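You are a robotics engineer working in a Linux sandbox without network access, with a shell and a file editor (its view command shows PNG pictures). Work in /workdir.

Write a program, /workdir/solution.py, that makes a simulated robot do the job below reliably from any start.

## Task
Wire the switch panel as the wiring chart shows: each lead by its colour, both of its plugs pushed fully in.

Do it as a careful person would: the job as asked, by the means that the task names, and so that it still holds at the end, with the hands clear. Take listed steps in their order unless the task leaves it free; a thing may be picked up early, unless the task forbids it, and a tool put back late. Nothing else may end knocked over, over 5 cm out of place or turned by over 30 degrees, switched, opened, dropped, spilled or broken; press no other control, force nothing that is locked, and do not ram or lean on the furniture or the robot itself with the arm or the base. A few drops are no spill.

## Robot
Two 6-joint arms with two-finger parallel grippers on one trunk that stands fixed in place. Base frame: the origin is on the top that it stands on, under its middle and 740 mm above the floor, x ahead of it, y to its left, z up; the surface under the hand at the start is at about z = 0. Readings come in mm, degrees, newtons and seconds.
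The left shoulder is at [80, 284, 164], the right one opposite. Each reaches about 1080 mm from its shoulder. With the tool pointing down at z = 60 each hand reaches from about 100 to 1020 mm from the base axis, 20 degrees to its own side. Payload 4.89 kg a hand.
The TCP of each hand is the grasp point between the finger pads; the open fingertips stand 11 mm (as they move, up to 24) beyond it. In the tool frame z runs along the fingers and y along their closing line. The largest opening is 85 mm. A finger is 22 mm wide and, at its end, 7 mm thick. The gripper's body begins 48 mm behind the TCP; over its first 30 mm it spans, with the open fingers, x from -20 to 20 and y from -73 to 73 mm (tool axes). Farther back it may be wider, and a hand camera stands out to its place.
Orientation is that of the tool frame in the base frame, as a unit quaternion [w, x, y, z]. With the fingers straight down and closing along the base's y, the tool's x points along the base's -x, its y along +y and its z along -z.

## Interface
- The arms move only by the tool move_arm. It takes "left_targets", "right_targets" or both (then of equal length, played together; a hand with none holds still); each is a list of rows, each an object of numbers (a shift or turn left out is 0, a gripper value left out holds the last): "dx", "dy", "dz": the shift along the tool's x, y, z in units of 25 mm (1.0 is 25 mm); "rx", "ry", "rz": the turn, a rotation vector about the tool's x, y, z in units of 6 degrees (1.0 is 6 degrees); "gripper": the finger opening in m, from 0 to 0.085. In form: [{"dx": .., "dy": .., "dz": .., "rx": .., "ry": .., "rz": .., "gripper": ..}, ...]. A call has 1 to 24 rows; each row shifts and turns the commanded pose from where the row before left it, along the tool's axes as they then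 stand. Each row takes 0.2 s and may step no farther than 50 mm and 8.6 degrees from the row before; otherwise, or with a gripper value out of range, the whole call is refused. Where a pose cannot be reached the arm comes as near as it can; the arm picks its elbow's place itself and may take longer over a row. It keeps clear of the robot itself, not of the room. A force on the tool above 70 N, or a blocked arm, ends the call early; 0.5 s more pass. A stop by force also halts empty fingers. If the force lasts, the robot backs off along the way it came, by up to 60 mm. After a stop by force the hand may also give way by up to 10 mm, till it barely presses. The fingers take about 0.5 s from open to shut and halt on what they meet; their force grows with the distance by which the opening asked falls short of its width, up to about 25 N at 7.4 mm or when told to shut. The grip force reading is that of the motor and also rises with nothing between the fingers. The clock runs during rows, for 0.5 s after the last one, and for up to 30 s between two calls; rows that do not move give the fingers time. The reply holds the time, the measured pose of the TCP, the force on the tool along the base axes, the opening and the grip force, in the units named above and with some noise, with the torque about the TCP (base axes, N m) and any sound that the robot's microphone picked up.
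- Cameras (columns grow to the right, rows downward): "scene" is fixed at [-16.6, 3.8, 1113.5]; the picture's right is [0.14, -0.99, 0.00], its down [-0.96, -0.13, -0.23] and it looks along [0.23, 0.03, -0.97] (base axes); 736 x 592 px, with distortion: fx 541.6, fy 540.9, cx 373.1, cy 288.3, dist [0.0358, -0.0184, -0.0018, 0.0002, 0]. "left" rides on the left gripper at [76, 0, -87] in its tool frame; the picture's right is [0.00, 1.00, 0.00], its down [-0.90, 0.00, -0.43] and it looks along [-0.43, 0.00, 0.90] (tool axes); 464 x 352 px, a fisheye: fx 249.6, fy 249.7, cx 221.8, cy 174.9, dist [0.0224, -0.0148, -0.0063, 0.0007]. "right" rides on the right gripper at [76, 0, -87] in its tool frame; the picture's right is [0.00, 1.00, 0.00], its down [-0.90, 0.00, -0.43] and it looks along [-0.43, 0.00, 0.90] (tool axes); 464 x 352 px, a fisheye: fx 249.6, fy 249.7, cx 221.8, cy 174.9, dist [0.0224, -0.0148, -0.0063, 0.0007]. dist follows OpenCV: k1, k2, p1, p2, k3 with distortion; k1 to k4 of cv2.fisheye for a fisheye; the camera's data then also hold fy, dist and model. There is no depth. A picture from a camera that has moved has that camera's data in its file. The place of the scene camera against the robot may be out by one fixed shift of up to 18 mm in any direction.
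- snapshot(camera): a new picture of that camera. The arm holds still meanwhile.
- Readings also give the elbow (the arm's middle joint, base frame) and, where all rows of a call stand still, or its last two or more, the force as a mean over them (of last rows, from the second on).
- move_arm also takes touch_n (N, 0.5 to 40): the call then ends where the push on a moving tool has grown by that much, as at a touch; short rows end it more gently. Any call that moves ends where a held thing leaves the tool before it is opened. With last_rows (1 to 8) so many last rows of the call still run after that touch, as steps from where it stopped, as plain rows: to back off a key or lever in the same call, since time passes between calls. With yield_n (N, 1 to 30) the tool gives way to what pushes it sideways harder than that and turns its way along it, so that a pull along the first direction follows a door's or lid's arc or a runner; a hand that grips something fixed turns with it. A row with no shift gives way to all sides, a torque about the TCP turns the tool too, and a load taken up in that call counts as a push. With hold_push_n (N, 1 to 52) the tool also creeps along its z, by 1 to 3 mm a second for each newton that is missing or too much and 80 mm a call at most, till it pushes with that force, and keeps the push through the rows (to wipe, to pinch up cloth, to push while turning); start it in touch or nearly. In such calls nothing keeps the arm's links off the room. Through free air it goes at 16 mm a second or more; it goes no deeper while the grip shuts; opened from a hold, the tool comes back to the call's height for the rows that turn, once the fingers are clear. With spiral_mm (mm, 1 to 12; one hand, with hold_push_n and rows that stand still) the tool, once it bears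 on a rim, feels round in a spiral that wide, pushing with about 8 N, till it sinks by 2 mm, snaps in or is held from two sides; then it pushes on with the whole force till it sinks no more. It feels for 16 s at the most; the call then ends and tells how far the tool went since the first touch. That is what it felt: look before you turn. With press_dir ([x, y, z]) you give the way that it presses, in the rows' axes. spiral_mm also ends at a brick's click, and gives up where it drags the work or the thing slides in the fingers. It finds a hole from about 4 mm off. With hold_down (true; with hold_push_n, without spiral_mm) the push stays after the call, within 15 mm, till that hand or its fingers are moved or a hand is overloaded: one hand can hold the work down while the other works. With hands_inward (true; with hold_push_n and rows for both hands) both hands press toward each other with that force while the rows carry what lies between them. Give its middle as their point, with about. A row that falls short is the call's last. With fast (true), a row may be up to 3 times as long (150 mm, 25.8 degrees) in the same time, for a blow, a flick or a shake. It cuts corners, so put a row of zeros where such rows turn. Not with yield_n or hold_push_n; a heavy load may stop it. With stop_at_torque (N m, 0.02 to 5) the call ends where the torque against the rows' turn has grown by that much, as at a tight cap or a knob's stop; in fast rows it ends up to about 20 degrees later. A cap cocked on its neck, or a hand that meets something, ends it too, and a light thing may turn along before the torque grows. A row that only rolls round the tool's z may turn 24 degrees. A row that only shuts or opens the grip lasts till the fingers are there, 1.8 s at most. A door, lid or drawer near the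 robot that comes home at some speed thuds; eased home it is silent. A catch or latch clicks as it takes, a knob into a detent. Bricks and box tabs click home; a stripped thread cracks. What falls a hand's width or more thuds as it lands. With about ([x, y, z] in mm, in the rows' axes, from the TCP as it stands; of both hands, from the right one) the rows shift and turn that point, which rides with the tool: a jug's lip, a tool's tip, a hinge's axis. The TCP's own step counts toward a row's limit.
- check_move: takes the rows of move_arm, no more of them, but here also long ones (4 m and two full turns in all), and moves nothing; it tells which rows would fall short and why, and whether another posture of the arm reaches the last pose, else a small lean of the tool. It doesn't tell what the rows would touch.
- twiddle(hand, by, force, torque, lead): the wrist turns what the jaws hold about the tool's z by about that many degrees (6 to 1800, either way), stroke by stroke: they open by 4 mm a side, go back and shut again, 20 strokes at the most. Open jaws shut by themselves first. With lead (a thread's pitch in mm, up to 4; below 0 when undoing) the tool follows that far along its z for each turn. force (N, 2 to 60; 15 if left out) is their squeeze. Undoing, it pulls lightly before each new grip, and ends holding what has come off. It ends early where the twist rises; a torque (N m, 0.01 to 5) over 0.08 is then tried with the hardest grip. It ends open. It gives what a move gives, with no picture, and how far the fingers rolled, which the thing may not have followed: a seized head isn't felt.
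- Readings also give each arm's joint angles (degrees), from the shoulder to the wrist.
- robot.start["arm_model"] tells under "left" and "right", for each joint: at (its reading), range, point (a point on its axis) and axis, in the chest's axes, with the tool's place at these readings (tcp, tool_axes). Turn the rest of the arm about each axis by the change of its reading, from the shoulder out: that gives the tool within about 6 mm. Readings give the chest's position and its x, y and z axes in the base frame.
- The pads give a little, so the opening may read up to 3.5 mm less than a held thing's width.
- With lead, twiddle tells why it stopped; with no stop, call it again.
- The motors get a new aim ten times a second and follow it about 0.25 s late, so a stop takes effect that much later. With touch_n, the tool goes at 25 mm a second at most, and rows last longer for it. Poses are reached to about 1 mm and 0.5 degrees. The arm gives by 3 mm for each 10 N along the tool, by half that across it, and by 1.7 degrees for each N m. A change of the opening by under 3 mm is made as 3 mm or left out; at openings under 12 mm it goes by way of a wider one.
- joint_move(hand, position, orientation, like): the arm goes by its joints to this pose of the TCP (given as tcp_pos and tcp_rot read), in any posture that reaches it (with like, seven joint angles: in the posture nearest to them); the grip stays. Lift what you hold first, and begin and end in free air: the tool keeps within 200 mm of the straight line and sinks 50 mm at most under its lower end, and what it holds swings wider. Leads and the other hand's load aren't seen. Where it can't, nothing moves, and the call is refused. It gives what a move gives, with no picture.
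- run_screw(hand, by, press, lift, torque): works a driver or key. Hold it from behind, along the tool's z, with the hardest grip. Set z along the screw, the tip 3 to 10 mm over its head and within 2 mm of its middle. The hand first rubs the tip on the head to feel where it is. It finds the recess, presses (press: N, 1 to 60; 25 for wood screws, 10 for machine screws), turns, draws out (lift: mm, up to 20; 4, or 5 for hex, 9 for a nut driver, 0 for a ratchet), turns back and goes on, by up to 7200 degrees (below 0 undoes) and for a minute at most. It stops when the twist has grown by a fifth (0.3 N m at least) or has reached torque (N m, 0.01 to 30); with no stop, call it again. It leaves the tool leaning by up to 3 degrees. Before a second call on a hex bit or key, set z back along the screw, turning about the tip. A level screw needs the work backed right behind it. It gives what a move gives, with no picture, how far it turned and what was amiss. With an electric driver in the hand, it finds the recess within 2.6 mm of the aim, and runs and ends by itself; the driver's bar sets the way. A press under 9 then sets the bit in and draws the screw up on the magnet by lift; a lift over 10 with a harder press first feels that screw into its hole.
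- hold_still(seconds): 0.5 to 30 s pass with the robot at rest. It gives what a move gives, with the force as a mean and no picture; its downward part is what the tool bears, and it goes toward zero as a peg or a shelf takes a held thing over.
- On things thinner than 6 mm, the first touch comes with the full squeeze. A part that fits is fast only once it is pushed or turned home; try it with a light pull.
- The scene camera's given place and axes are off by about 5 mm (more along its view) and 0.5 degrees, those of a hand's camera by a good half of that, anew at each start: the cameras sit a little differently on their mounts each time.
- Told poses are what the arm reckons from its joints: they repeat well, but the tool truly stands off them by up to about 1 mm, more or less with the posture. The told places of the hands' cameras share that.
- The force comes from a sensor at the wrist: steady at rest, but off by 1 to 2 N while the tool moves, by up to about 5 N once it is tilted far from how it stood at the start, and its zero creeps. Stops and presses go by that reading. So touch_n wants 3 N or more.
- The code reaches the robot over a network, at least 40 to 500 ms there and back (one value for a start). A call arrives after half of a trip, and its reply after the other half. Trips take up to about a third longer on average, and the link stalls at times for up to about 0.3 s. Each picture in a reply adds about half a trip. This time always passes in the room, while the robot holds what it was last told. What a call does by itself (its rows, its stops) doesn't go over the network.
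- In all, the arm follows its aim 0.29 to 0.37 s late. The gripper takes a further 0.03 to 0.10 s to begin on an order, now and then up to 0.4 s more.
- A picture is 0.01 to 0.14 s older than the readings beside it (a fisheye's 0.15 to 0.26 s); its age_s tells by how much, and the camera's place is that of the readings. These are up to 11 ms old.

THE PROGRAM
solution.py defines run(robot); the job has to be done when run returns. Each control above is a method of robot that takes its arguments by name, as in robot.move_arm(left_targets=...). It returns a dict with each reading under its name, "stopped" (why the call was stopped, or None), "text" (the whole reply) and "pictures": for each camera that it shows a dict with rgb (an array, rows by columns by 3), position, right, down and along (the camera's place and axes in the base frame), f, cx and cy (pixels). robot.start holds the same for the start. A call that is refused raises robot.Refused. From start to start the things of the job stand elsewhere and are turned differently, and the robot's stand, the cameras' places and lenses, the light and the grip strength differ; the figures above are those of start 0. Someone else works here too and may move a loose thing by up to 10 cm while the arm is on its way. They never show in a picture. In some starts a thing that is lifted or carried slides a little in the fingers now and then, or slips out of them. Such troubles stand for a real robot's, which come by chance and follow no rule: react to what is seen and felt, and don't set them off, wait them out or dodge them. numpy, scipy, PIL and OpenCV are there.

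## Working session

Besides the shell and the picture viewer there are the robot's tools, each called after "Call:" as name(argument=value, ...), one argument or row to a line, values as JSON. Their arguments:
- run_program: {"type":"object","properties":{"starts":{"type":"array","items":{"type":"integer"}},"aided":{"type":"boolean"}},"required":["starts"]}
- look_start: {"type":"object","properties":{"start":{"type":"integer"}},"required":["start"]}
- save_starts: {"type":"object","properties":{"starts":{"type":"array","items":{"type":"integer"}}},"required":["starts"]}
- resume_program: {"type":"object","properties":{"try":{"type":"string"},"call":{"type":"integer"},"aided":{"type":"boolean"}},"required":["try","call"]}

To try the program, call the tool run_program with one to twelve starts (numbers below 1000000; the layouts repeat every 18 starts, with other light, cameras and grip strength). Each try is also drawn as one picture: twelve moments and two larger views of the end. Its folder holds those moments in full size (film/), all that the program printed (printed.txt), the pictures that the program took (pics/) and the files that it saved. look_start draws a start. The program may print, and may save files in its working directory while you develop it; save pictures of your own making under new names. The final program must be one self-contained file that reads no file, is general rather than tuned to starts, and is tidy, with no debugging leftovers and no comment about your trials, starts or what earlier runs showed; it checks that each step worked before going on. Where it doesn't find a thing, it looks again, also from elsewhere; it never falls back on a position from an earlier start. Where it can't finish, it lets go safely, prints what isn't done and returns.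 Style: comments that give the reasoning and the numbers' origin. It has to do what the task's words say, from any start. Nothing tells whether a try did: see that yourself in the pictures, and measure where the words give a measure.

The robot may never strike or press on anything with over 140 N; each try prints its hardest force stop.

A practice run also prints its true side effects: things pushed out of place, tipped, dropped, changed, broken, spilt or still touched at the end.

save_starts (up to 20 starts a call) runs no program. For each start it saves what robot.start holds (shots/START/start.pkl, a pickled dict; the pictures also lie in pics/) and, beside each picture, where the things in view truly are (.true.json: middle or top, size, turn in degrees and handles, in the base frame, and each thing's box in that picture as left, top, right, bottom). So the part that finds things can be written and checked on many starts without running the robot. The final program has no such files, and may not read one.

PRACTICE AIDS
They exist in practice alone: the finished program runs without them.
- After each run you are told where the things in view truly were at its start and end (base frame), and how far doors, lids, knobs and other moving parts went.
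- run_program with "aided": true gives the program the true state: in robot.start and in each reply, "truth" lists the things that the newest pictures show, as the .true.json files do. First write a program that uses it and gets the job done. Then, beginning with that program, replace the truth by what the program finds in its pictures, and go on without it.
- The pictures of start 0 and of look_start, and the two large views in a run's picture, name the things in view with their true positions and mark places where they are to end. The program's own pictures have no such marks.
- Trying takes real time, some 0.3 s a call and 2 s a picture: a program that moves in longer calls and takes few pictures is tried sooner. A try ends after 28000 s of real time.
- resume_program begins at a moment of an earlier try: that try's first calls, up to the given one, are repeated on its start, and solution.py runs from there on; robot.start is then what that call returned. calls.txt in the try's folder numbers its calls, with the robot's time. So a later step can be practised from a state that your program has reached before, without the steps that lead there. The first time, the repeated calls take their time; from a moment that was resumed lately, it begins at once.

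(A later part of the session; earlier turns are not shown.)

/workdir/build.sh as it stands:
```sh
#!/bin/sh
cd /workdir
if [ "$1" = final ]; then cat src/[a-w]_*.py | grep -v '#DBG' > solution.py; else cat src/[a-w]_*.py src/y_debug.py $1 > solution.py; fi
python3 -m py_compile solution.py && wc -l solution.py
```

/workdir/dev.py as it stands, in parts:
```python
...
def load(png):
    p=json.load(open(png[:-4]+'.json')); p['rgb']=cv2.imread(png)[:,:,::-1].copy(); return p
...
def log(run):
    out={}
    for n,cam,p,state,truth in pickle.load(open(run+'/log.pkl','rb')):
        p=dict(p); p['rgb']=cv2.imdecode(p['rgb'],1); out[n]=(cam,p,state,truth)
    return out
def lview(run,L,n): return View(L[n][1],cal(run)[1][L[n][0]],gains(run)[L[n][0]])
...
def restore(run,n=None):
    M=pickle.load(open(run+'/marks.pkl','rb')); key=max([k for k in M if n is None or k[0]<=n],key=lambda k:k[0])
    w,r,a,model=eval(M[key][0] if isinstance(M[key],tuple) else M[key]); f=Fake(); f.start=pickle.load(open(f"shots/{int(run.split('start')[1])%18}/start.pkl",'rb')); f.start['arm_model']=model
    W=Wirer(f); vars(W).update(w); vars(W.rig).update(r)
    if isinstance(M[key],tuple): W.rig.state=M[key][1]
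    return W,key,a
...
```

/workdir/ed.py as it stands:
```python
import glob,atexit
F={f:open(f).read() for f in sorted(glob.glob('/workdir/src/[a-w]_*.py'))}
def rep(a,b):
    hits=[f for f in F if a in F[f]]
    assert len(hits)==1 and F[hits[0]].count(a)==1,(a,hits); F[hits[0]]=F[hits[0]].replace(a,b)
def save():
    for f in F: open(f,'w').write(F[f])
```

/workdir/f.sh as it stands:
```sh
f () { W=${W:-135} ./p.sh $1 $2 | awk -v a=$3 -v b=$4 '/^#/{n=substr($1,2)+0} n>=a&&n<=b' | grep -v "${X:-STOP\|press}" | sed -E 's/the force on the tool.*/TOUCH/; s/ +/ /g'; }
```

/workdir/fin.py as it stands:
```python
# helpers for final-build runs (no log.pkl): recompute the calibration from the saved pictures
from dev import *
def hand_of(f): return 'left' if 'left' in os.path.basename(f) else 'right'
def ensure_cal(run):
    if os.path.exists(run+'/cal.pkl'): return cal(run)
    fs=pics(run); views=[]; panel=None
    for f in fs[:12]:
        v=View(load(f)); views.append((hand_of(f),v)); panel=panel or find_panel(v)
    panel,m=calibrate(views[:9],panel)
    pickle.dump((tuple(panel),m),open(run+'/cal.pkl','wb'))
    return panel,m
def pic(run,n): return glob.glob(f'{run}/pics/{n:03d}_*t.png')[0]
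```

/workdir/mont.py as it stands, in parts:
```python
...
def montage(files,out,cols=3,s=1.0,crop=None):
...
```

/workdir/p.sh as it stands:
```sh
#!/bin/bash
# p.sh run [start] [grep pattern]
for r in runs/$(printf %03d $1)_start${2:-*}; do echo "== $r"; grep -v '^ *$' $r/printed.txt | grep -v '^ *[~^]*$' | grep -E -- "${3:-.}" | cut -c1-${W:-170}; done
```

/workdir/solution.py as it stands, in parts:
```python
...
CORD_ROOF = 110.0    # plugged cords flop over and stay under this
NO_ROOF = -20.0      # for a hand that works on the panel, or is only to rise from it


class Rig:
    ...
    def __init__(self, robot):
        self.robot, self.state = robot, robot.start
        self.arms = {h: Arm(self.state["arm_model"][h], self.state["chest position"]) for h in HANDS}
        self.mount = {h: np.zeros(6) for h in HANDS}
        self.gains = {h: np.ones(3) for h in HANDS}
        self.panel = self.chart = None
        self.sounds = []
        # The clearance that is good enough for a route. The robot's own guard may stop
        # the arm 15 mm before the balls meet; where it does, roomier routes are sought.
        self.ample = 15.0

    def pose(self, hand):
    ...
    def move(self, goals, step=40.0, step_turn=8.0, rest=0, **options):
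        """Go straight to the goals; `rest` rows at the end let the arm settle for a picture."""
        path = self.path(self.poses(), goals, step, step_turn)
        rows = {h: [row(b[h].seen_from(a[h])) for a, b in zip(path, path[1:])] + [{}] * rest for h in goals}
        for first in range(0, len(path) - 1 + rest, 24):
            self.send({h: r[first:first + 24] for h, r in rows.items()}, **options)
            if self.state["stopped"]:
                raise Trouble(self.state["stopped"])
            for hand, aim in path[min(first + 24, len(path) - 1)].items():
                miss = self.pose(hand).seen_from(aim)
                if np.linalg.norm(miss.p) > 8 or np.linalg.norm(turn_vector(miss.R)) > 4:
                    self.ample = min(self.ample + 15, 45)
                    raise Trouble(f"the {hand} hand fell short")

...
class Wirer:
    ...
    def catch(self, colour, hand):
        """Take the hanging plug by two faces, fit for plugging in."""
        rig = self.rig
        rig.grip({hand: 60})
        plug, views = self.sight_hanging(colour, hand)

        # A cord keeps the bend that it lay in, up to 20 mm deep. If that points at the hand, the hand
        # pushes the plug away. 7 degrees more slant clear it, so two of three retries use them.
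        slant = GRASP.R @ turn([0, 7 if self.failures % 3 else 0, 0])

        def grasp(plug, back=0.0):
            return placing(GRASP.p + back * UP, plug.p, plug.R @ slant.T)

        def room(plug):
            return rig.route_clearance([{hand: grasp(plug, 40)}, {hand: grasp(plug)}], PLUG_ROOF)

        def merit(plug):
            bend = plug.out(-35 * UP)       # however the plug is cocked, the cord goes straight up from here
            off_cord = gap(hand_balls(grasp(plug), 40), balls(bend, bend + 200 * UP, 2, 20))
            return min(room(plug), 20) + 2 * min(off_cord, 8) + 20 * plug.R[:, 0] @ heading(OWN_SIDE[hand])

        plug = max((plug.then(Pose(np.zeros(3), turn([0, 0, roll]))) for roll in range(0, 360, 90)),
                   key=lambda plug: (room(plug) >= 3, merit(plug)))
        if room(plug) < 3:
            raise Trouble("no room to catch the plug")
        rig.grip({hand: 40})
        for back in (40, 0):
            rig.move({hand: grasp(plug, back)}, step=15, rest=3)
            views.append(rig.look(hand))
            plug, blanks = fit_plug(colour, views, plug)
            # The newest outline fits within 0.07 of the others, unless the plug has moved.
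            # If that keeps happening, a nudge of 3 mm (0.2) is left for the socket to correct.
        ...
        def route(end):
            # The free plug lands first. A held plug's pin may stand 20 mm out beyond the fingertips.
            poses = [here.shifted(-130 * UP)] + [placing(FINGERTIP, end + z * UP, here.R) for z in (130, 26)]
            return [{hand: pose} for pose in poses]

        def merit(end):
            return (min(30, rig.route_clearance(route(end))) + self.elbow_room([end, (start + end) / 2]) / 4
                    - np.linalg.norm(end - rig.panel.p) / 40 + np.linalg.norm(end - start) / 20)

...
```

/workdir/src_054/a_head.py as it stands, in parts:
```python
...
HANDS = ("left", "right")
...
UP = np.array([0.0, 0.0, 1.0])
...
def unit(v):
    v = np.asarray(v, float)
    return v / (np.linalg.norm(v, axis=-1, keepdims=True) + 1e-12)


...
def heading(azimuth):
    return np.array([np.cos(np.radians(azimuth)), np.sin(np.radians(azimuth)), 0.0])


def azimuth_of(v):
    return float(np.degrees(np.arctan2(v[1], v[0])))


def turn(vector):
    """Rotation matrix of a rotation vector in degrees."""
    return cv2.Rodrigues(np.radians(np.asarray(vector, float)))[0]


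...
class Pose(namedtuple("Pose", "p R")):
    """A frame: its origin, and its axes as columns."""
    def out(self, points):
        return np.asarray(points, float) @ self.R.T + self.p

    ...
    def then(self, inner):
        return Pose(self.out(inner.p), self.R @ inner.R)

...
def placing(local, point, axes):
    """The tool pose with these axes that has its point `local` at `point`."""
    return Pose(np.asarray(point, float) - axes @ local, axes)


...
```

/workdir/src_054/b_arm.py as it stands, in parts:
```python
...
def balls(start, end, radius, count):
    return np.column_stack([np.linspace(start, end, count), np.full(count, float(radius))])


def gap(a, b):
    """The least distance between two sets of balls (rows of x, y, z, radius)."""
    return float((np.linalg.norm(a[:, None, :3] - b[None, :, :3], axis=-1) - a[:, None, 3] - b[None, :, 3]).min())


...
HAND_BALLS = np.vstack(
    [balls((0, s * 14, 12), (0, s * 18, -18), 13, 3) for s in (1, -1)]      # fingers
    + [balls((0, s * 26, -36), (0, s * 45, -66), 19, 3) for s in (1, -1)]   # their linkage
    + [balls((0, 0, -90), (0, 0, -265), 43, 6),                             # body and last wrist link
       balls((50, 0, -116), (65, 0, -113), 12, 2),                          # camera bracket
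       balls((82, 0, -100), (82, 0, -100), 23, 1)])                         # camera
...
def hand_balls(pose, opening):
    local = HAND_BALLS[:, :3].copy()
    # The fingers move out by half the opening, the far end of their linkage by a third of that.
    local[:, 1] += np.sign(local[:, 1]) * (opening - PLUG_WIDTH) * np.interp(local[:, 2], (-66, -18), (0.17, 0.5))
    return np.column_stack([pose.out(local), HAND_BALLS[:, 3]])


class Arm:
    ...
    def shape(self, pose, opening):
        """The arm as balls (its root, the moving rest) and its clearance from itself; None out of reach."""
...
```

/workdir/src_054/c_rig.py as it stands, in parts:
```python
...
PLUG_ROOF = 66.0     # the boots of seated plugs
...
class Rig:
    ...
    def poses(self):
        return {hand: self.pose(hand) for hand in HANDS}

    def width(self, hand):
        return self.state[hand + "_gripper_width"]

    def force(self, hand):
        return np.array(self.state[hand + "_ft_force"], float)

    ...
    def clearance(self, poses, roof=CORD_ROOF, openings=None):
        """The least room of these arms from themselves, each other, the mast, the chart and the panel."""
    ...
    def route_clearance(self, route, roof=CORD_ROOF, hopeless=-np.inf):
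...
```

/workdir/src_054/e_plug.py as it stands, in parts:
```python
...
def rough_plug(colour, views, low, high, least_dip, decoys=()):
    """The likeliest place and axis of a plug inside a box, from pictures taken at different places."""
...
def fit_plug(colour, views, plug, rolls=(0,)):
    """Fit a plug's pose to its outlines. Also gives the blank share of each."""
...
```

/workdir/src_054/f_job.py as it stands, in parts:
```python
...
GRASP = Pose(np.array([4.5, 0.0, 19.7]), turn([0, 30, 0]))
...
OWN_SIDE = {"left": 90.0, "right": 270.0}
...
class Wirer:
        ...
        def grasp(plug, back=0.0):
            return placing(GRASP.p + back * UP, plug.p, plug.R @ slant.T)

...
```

View /workdir/v/a.png

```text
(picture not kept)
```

```bash
cd /workdir; . ./f.sh; f 54 2027 48 82; X=STOP f 54 2027 425 480;  X=STOP f 54 2011 448 487; f 54 2135 390 450
```

```text
#49 fit [2.3 6.4 4.0] [0.02 -0.07 -1.00] 75.52 [0.04 0.02 0.03 0.02 0.00] 
#52 width 11.90 [4.3 -0.4 19.5] 
#52 hand_over (71.55)
#65 catch right ([-7.5 2.5 -2.5] [-0.07 -0.08 -0.99])
#65 fit [-7.2 2.0 -0.6] [-0.12 -0.09 -0.99] 64.04 [0.01 0.04 0.02] 
#68 fit [-7.3 2.0 -0.5] [-0.12 -0.09 -0.99] 64.61 [0.01 0.04 0.02 0.01] 
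#69 right hand out of reach, approached as far as the arm can: row 2 (row 2: the arm would meet the other arm; short by 12.0 mm a
red lead: the right hand fell short
#70 station (47.09 [440.0 -220.3 140.0])
#71 right hand out of reach, approached as far as the arm can: row 1 (row 1: the arm would meet the other arm; short by 6.0 mm an
red lead: the left hand fell short
#72 station (56.94 [440.0 -220.3 140.0])
#82 pick red ((32.34 right [324.6 -305.8 6.0] 0 (0 0 0) 66.00)) ((0.91 0.00) (0.94 0.13))
#426 catch right ([0.0 -5.0 12.5] [-0.04 0.09 -0.99])
#426 fit [-0.4 -3.6 13.9] [-0.03 0.13 -0.99] 5.60 [0.02 0.05 0.01] 
#429 fit [-0.3 -3.3 14.2] [-0.03 0.15 -0.99] 88.72 [0.02 0.06 0.01 0.02] 
#431 fit [-0.3 -3.3 14.4] [-0.04 0.16 -0.99] 86.37 [0.02 0.06 0.01 0.02 0.02] 
#434 width 11.90 [4.6 0.5 19.7] 
#434 hand_over (69.32 68.83 48.37)
#448 catch left ([-2.5 2.5 0.0] [-0.04 0.09 -0.99])
#448 fit [-2.3 0.6 1.6] [-0.05 -0.06 -1.00] 11.75 [0.03 0.02 0.06] 
#451 fit [-2.3 0.6 1.6] [-0.05 -0.07 -1.00] 10.07 [0.03 0.03 0.06 0.03] 
#453 fit [-2.3 0.5 1.6] [-0.05 -0.07 -1.00] 11.87 [0.03 0.02 0.06 0.03 0.09] 
#456 width 11.90 [3.6 0.1 19.2] 
#456 carry 24.50 (MAINS L SWITCH 1) (70.67 -154.33) 30 28.54
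#462 plug_in left MAINS L 70.67 
#463 start [-0.0 0.3 20.1] [-0.2 0.8 1.1]
#464 spiral [1.8 -4.3 5.6] [-0.40 0.10 0.10]
#465 press [2.3 -3.9 5.3] [-6.2 -0.5 21.6] ()
#465 straighten -5.97 31.27
#467 press [4.1 0.1 3.0] [-3.8 0.7 22.3] ()
#467 straighten 1.27 31.94
#469 press [4.6 -0.3 3.3] [-2.8 2.4 27.4] ()
#470 press [4.8 -0.4 3.0] [-3.1 2.5 27.7] ()
#471 press [4.9 0.3 2.1] [0.0 3.8 26.3] ()
#472 press [5.0 -0.1 1.7] [-2.9 2.8 27.7] ()
#475 in False 
#459 catch left ([2.5 2.5 -2.5] [0.10 -0.03 -0.99])
#459 fit [2.8 2.3 0.8] [0.09 -0.03 -1.00] 4.32 [0.00 0.00 0.00] 
#462 fit [3.0 2.3 0.7] [0.09 -0.03 -1.00] 10.52 [0.00 0.00 0.00 0.00] 
#464 fit [3.0 2.2 0.4] [0.08 -0.05 -1.00] 10.39 [0.00 0.00 0.00 0.00 0.00] 
#467 width 12.00 [4.2 -0.3 20.0] 
#467 carry 24.50 (CUT-OUT 2 MOTOR A) (160.84 -64.16) 30 27.23
#473 plug_in left CUT-OUT 2 160.84 
#475 start [-0.0 0.5 9.6] [0.6 0.5 5.7]
#476 press [-0.6 0.7 4.7] [-3.2 4.7 20.1] ()
#476 straighten 1.49 29.57
#478 press [-0.1 0.5 4.6] [-4.0 5.5 21.0] ()
#478 straighten 0.74 29.67
#480 press [0.1 0.3 4.6] [-4.1 7.6 25.7] ()
#481 press [0.1 0.4 4.3] [-4.0 7.7 25.9] ()
#482 press [0.1 0.4 4.2] [-4.1 7.8 25.8] ()
#485 in False 
#391 station (40.55 [400.0 325.0 140.0])
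#400 catch left ([-2.5 -10.0 -5.0] [-0.07 -0.08 -0.99])
#400 fit [-1.4 -8.2 -2.6] [-0.06 -0.05 -1.00] 12.32 [0.00 0.00 0.00] 
#403 fit [-1.5 -8.2 -2.4] [-0.05 -0.04 -1.00] 12.45 [0.00 0.00 0.00 0.00] 
#405 fit [-1.5 -8.3 -2.6] [-0.04 -0.05 -1.00] 12.25 [0.00 0.00 0.00 0.00 0.02] 
#408 width 12.00 [5.3 0.2 19.7] 
#408 carry 26.38 (MAINS L SWITCH 1) (71.03 -153.97) 30 28.37
#414 plug_in left MAINS L 71.03 
#416 start [0.1 0.3 8.7] [-0.1 -3.8 6.5]
#421 in True 
#422 plug_in right SWITCH 1 -153.97 
#424 start [-0.5 -0.2 14.5] [-1.4 -3.2 19.2]
#425 spiral [-2.0 -1.9 7.7] [-0.3 1.0 1.4]
#426 straighten 5.99 29.13
#428 straighten 2.32 29.13
#434 in False 
#440 plug_in right SWITCH 1 -153.97 
#442 start [-0.5 -0.1 13.2] [-0.9 -2.3 13.3]
#443 spiral [-4.4 -2.6 6.3] [1.2 1.0 1.4]
#444 straighten 6.00 30.28
#450 in True 
```

```bash
cd /workdir; . ./f.sh; f 54 2027 515 580; f 54 2097 560 692; grep -h 'out of reach' runs/054_start2027/printed.txt | cut -c1-250
```

```text
#527 catch left ([0.0 -5.0 -2.5] [-0.04 -0.20 -0.98])
#527 fit [0.4 -4.0 -0.1] [-0.05 -0.25 -0.97] 81.64 [0.03 0.04 0.02] 
#530 fit [0.3 -4.1 -0.4] [-0.07 -0.26 -0.96] 83.29 [0.03 0.04 0.03 0.01] 
#532 fit [0.3 -4.1 -0.3] [-0.06 -0.25 -0.97] 86.65 [0.03 0.03 0.03 0.01 0.02] 
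#535 width 11.90 [4.2 -0.2 19.5] 
#535 carry 26.06 (MAINS L SWITCH 1) (70.67 -154.33) 30 29.17
#541 plug_in left MAINS L 70.67 
#543 start [-0.4 -0.1 9.1] [-2.0 -0.9 5.6]
#549 in True 
#550 plug_in right SWITCH 1 -154.33 
#552 start [-0.8 0.6 9.4] [-4.7 0.6 5.8]
#553 straighten 1.96 28.17
#555 straighten 1.42 28.14
#562 in False 
#568 plug_in right SWITCH 1 -154.33 
#570 start [0.1 0.9 14.5] [-0.6 -4.1 16.3]
#571 spiral [-2.4 -0.9 4.4] [0.9 -1.0 2.1]
#576 in True 
#567 catch right ([2.5 2.5 2.5] [0.10 0.00 -0.99])
#567 fit [2.1 2.0 4.7] [0.07 0.02 -1.00] 48.28 [0.00 0.00 0.00] 
#570 fit [2.1 1.9 5.0] [0.07 0.00 -1.00] 45.45 [0.00 0.01 0.00 0.00] 
#572 fit [2.1 1.9 4.9] [0.07 0.01 -1.00] 47.03 [0.00 0.00 0.00 0.00 0.02] 
#575 width 12.40 [4.5 -0.7 19.7] 
#575 hand_over (72.20)
#588 catch left ([-7.5 2.5 5.0] [-0.04 0.09 -0.99])
#588 fit [-5.9 -1.1 7.2] [-0.01 0.06 -1.00] 40.32 [0.00 0.00 0.00] 
#591 fit [-5.9 -1.1 7.4] [-0.00 0.06 -1.00] 42.97 [0.00 0.00 0.00 0.00] 
#593 fit [-5.9 -1.4 7.3] [-0.00 0.07 -1.00] 46.76 [0.00 0.00 0.00 0.00 0.14] 
yellow lead: the plug was not caught by its faces
#596 station (82.75 [440.0 225.1 140.0])
#606 pick yellow ((30.00 left [405.5 243.3 6.0] 0 (0 0 0) 66.00)) ((0.93 0.00) (0.98 0.00))
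#612 width 12.00
#613 station (54.40 [440.0 225.1 140.0])
#625 catch right ([5.0 0.0 7.5] [0.49 -0.10 -0.87])
#625 fit [4.4 0.8 11.0] [0.56 -0.02 -0.83] 78.64 [0.00 0.00 0.00] 
#628 fit [4.5 0.9 11.0] [0.57 -0.01 -0.82] 78.45 [0.00 0.00 0.00 0.00] 
#630 fit [4.7 1.0 10.8] [0.57 -0.01 -0.82] 80.83 [0.00 0.00 0.00 0.00 0.01] 
#633 width 12.00 [4.0 -0.5 20.1] 
#633 hand_over (71.59)
#646 catch left ([17.5 -10.0 0.0] [0.01 -0.31 -0.95])
#646 fit [18.3 -10.5 6.3] [-0.05 0.09 -1.00] 38.88 [0.00 0.00 0.00] 
#649 fit [18.3 -10.5 6.4] [-0.05 0.07 -1.00] 39.14 [0.00 0.00 0.00 0.00] 
#651 fit [18.1 -11.2 6.1] [-0.04 0.11 -0.99] 43.86 [0.00 0.00 0.00 0.01 0.11] 
#654 width 12.80 [4.8 0.7 20.8] 
#654 carry 26.79 (CUT-OUT 2 MOTOR A) (160.95 -64.05) 30 15.98
#660 plug_in left CUT-OUT 2 160.95 
#662 start [-0.3 -0.5 15.7] [-1.8 2.6 17.9]
#663 spiral [2.7 2.9 2.5] [1.3 -0.3 1.7]
#664 straighten -3.58 26.54
#666 straighten 0.68 26.87
#674 in False 
#680 plug_in left CUT-OUT 2 160.95 
#682 start [-0.0 0.3 7.6] [0.20 0.20 0.50]
#683 straighten -0.74 29.21
#685 straighten -0.70 28.10
#691 in False 
#69       right hand out of reach, approached as far as the arm can: row 2 (row 2: the arm would meet the other arm; short by 12.0 mm and 0.0 degrees)
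#71       right hand out of reach, approached as far as the arm can: row 1 (row 1: the arm would meet the other arm; short by 6.0 mm and 4.0 degrees)
```

```bash
cd /workdir; . ./f.sh; f 54 2027 25 47; sed -n 66,84p runs/054_start2027/calls.txt | awk '{printf "%s:%.1f:%s ",$1,$2-p,substr($4,1,4); p=$2}'; echo; python3 - <<'EOF'
from fin import *
run='runs/054_start2027'; L=log(run); W,k,a=restore(run,70); rig=W.rig; print(k,W.station,W.held,W.widths)
P=rig.poses()
for h in HANDS: print(h,P[h].p,P[h].R[:,2],azimuth_of(P[h].R[:,0]),rig.state[h+'_joint angles'],rig.state[h+'_elbow'],rig.width(h),rig.force(h))
print(rig.clearance(P,PLUG_ROOF))
B={h:np.vstack(rig.arms[h].shape(P[h],rig.width(h))[:2]) for h in HANDS}
a,b=B['left'],B['right']; D=np.linalg.norm(a[:,None,:3]-b[None,:,:3],axis=-1)-a[:,None,3]-b[None,:,3]
names=['base']*4+['shoulder']*4+['upper']*10+['hand']*len(HAND_BALLS)+['w1']*5+['w2']*4+['elbow']*4+['fore']*10
for i,j in zip(*np.unravel_index(np.argsort(D,None)[:6],D.shape)): print(names[i],i,a[i],names[j],j,b[j],D[i,j].round(1))
W,k,a=restore(run,72); print(k,W.held,W.widths,W.rig.width('left'))
ims=[cv2.imread(f) for f in sorted(glob.glob(run+'/film/*.png'))[2:3]]; print(sorted(os.listdir(run+'/film')))
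ims=[L[n][1]['rgb'][:,:,::-1].copy() for n in (65,68)]
montage(ims,'v/a.png',2,1.0)
EOF
```

```text
#25 pick red ((17.61 right [146.5 -180.6 6.0] 0 (0 -20 0) 66.00)) ((0.96 0.00) (0.96 0.00))
#31 width 11.90
#32 station (34.12 [440.0 -220.3 140.0])
#44 catch left ([2.5 7.5 2.5] [0.06 0.09 -0.99])
#44 fit [2.3 6.5 4.1] [0.02 -0.05 -1.00] 75.41 [0.04 0.02 0.03] 
#47 fit [2.3 6.4 4.1] [0.02 -0.06 -1.00] 75.56 [0.04 0.02 0.03 0.02] 
66:120.9:move 67:3.8:move 68:0.1:snap 69:1.4:move 70:1.6:hold 71:1.2:move 72:1.6:hold 73:4.1:move 74:3.9:move 75:2.9:move 76:3.7:move 77:2.1:move 78:1.0:move 79:1.9:move 80:1.7:move 81:5.1:move 82:0.1:snap 83:3.6:move 84:2.9:move 
(70, 'hang') [ 440.   -220.33  140.  ] {'left': Pose(p=array([ 4.25, -0.  , 19.48]), R=array([[ 0.87,  0.  ,  0.5 ],
       [ 0.  ,  1.  ,  0.  ],
       [-0.5 ,  0.  ,  0.87]]))} {'right': 11.9, 'left': 11.9}
left [ 440.1 -177.3  376.6] [ 0.01 -0.   -1.  ] 90.16162183297916 [46.6, 29.8, 0.0, 47.7, 77.9, 90.1, -43.3] [200.1, 262.3, 532.9] 11.9 [-0.1  0.3 -1.1]
right [ 454.7 -222.4  179.2] [-0.55  0.14 -0.82] -30.502447938528018 [3.2, 12.1, 0.0, 99.8, 78.5, 80.2, -152.0] [147.9, -408.0, 580.1] 40.1 [1.4 0.3 1.1]
12.892278586814243
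hand 30 [ 439.59 -177.05  466.6    43.  ] w2 44 [ 487.57 -261.81  444.41   44.  ] 12.9
hand 26 [ 484.71 -176.99  442.85   19.  ] w2 44 [ 487.57 -261.81  444.41   44.  ] 21.9
hand 26 [ 484.71 -176.99  442.85   19.  ] w1 43 [ 504.26 -260.88  433.43   44.  ] 23.7
hand 30 [ 439.59 -177.05  466.6    43.  ] w1 43 [ 504.26 -260.88  433.43   44.  ] 23.9
hand 25 [ 475.28 -177.06  427.8    19.  ] w2 44 [ 487.57 -261.81  444.41   44.  ] 24.2
hand 25 [ 475.28 -177.06  427.8    19.  ] w1 43 [ 504.26 -260.88  433.43   44.  ] 25.9
(72, 'hang') {'left': Pose(p=array([ 4.25, -0.  , 19.48]), R=array([[ 0.87,  0.  ,  0.5 ],
       [ 0.  ,  1.  ,  0.  ],
       [-0.5 ,  0.  ,  0.87]]))} {'right': 11.9, 'left': 11.9} 11.9
['00_0s.png', '01_46s.png', '02_96s.png', '03_145s.png', '04_209s.png', '05_329s.png', '06_457s.png', '07_704s.png', '08_825s.png', '09_967s.png', '10_1196s.png', '11_1368s.png']
```

View /workdir/v/a.png

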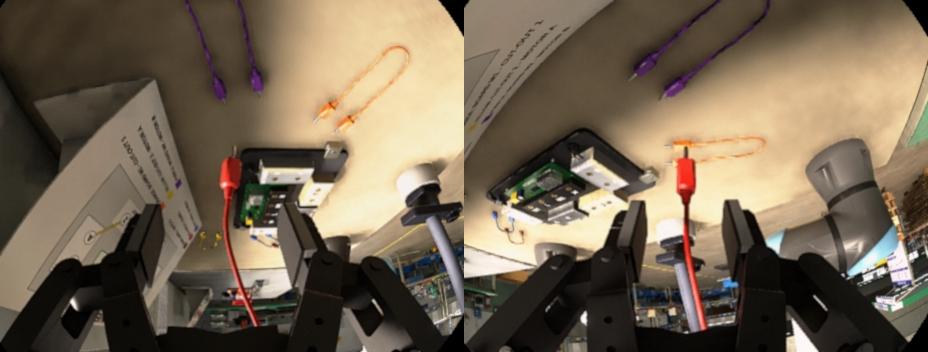

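```bash
cd /workdir; . ./f.sh; f 54 2027 82 135; python3 - <<'EOF'
from fin import *
run='runs/054_start2027'; L=log(run); W,k,a=restore(run,70); rig=W.rig
vs=[lview(run,L,n) for n in (61,63,65)]; p=rough_plug('red',vs,W.station-45,W.station+45,24); p,_=fit_plug('red',vs,p,(0,30,60))
for roll in range(0,360,90):
    q=p.then(Pose(np.zeros(3),turn([0,0,roll])))
    for s in (0,7):
        g=lambda back: placing(GRASP.p+back*UP,q.p,q.R@(GRASP.R@turn([0,s,0])).T)
        print(round(azimuth_of(q.R[:,0])),s,[round(rig.clearance({**rig.poses(),'right':g(b)},PLUG_ROOF),1) for b in (40,0)],[round(rig.clearance({'right':g(b)},PLUG_ROOF),1) for b in (40,0)],rig.arms['right'].shape(g(0),40) and rig.arms['right'].shape(g(0),40)[2])
ims=[L[n][1]['rgb'][:,:,::-1].copy() for n in sorted(L) if 82<=n<=100][:3]
montage(ims,'v/a.png',3,1.0)
EOF
```

```text
#82 pick red ((32.34 right [324.6 -305.8 6.0] 0 (0 0 0) 66.00)) ((0.91 0.00) (0.94 0.13))
#88 width 16.30
#89 station (44.58 [440.0 -255.3 140.0])
#101 catch left ([0.0 -35.0 12.5] [0.10 0.00 -0.99])
#101 fit [0.5 -36.0 13.4] [0.12 -0.07 -0.99] 29.04 [0.08 0.02 0.06] 
#104 fit [0.6 -35.9 13.7] [0.13 -0.06 -0.99] 28.33 [0.07 0.02 0.06 0.02] 
#106 fit [0.5 -35.8 14.1] [0.12 -0.05 -0.99] 29.67 [0.08 0.02 0.07 0.02 0.00] 
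#109 width 11.90 [5.2 -0.3 19.7] 
#109 hand_over (71.86)
red lead: a plug slipped out of the fingers
#111 hand_over (71.86)
#124 catch right ([12.5 5.0 5.0] [-0.52 0.27 -0.81])
#124 fit [13.0 3.0 7.2] [-0.51 0.28 -0.81] 2.58 [0.01 0.00 0.03] 
#127 fit [13.1 3.1 7.2] [-0.50 0.30 -0.81] 82.24 [0.01 0.01 0.03 0.00] 
#129 fit [13.0 3.0 7.3] [-0.50 0.30 -0.81] 76.89 [0.01 0.01 0.03 0.00 0.03] 
#132 width 11.90 [4.8 -0.0 19.0] 
#132 carry 27.22 (SWITCH 2 BOARD L) (178.26 -1.74) 30 20.52
65 0 [-52.5, -45.2] [72.5, 72.0] 72.03584746422206
65 7 [-33.7, -32.6] [65.3, 65.9] 70.14857008491379
-26 0 [16.5, 12.1] [58.0, 55.6] 77.57296778960179
-26 7 [45.5, 34.8] [53.6, 50.7] 76.84912816102585
-115 0 [63.0, 63.4] [73.7, 73.8] 73.75632652567307
-115 7 [71.6, 71.7] [71.6, 71.7] 71.65011400597217
154 0 [19.3, 19.2] [69.7, 70.0] 70.01453798484133
154 7 [46.0, 45.3] [64.8, 65.7] 65.67256257292317
```

View /workdir/v/a.png

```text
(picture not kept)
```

```bash
cd /workdir; cat > t47.py <<'EOF'
from fin import *
import re
tot=0
for run in sorted(glob.glob('runs/032_*')+glob.glob('runs/054_*')):
    L={n:s for n,cam,p,s,t in pickle.load(open(run+'/log.pkl','rb'))}; lines=open(run+'/printed.txt').read().splitlines()
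    for a,b in zip(lines,lines[1:]):
        m=re.match(r'#(\d+) catch (\w+)',a)
        if not m or ' fit ' not in b: continue
        n,hand=int(m[1]),m[2]; v=[float(x) for x in re.findall(r'-?\d+\.\d+',b)]
        W,k,_=restore(run,n); rig=W.rig; rig.state=L[n]
        z=unit(v[3:6]); y=heading(v[6]); y=unit(y-(y@z)*z); p=Pose(W.station+v[:3],np.column_stack([np.cross(y,z),y,z]))
        slant=GRASP.R@turn([0,7 if W.failures%3 else 0,0]); grasp=lambda q,back=0.:placing(GRASP.p+back*UP,q.p,q.R@slant.T)
        O=[]
        for roll in range(0,360,90):
            q=p.then(Pose(np.zeros(3),turn([0,0,roll]))); room=rig.route_clearance([{hand:grasp(q,40)},{hand:grasp(q)}],PLUG_ROOF)
            bend=q.out(-35*UP); off=gap(hand_balls(grasp(q),40),balls(bend,bend+200*UP,2,20)); al=20*q.R[:,0]@heading(OWN_SIDE[hand]); O.append((round(room),round(off,1),round(al)))
        old=max(O,key=lambda o:(o[0]>=3,min(o[0],20)+2*min(o[1],8)+o[2])); new=max(O,key=lambda o:(min(o[0],18),2*min(o[1],8)+o[2])); tot+=1
        if old!=new or old[0]<20: print(run[5:],n,hand,'old',old,'new',new)
print(tot)
EOF
time python3 t47.py
```

```text
032_start47 145 right old (-1, 19.7, -7) new (-1, 19.7, -7)
054_start2027 65 right old (13, 10.9, 9) new (63, -2.2, 18)
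054_start2027 262 right old (13, -4.6, -8) new (13, -4.6, -8)
054_start2135 65 right old (11, 11.0, 9) new (63, -2.2, 18)
295
real	0m15.732s
user	0m15.187s
sys	0m0.605s
```

```bash
cd /workdir; python3 - <<'EOF'
from ed import *
rep('''        # A cord keeps the bend that it lay in, up to 20 mm deep. If that points at the hand, the hand
        # pushes the plug away. 7 degrees more slant clear it, so two of three retries use them.
        slant = GRASP.R @ turn([0, 7 if self.failures % 3 else 0, 0])

''','')
rep('''        plug = max((plug.then(Pose(np.zeros(3), turn([0, 0, roll]))) for roll in range(0, 360, 90)),
                   key=lambda plug: (room(plug) >= 3, merit(plug)))
''','''        # A cord keeps the bend that it lay in, up to 20 mm deep. If that points at the hand, the hand
        # pushes the plug away. 7 degrees more slant clear it, so two of three retries use them.
        # They also keep the wrist farther from the other hand.
        for more in (7,) if self.failures % 3 else (0, 7):
            slant = GRASP.R @ turn([0, more, 0])
            plug = max((plug.then(Pose(np.zeros(3), turn([0, 0, roll]))) for roll in range(0, 360, 90)),
                       key=lambda plug: (room(plug) >= 3, merit(plug)))
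            if room(plug) > GUARD:
                break
''')
rep('''        # The clearance that is good enough for a route. The robot's own guard may stop
        # the arm 15 mm before the balls meet; where it does, roomier routes are sought.
        self.ample = 15.0
''','''        self.ample = GUARD      # the clearance that is enough for a route; it grows if the guard steps in
''')
rep("self.ample = min(self.ample + 15, 45)","self.ample = min(self.ample + GUARD, 3 * GUARD)")
rep('''or is only to rise from it
''','''or is only to rise from it
GUARD = 15.0         # the robot's own guard may stop an arm this far before the balls meet
''')
save()
EOF
./build.sh final; python3 lint.py; sed -n '/def catch/,/rig.grip({hand: 40})/p' solution.py; python3 -c "
import random
random.seed(55)
print([l+18*random.randint(200,55000) for l in (11,9,1,3,4,6,8,12,16,17,11,7)])"
```

```text
1578 solution.py
undefined set()
    def catch(self, colour, hand):
        """Take the hanging plug by two faces, fit for plugging in."""
        rig = self.rig
        rig.grip({hand: 60})
        plug, views = self.sight_hanging(colour, hand)

        def grasp(plug, back=0.0):
            return placing(GRASP.p + back * UP, plug.p, plug.R @ slant.T)

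        def room(plug):
            return rig.route_clearance([{hand: grasp(plug, 40)}, {hand: grasp(plug)}], PLUG_ROOF)

        def merit(plug):
            bend = plug.out(-35 * UP)       # however the plug is cocked, the cord goes straight up from here
            off_cord = gap(hand_balls(grasp(plug), 40), balls(bend, bend + 200 * UP, 2, 20))
            return min(room(plug), 20) + 2 * min(off_cord, 8) + 20 * plug.R[:, 0] @ heading(OWN_SIDE[hand])

        # A cord keeps the bend that it lay in, up to 20 mm deep. If that points at the hand, the hand
        # pushes the plug away. 7 degrees more slant clear it, so two of three retries use them.
        # They also keep the wrist farther from the other hand.
        for more in (7,) if self.failures % 3 else (0, 7):
            slant = GRASP.R @ turn([0, more, 0])
            plug = max((plug.then(Pose(np.zeros(3), turn([0, 0, roll]))) for roll in range(0, 360, 90)),
                       key=lambda plug: (room(plug) >= 3, merit(plug)))
            if room(plug) > GUARD:
                break
        if room(plug) < 3:
            raise Trouble("no room to catch the plug")
        rig.grip({hand: 40})
[110171, 235107, 180505, 875793, 360652, 97566, 884960, 220386, 359782, 108017, 418403, 855133]
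```

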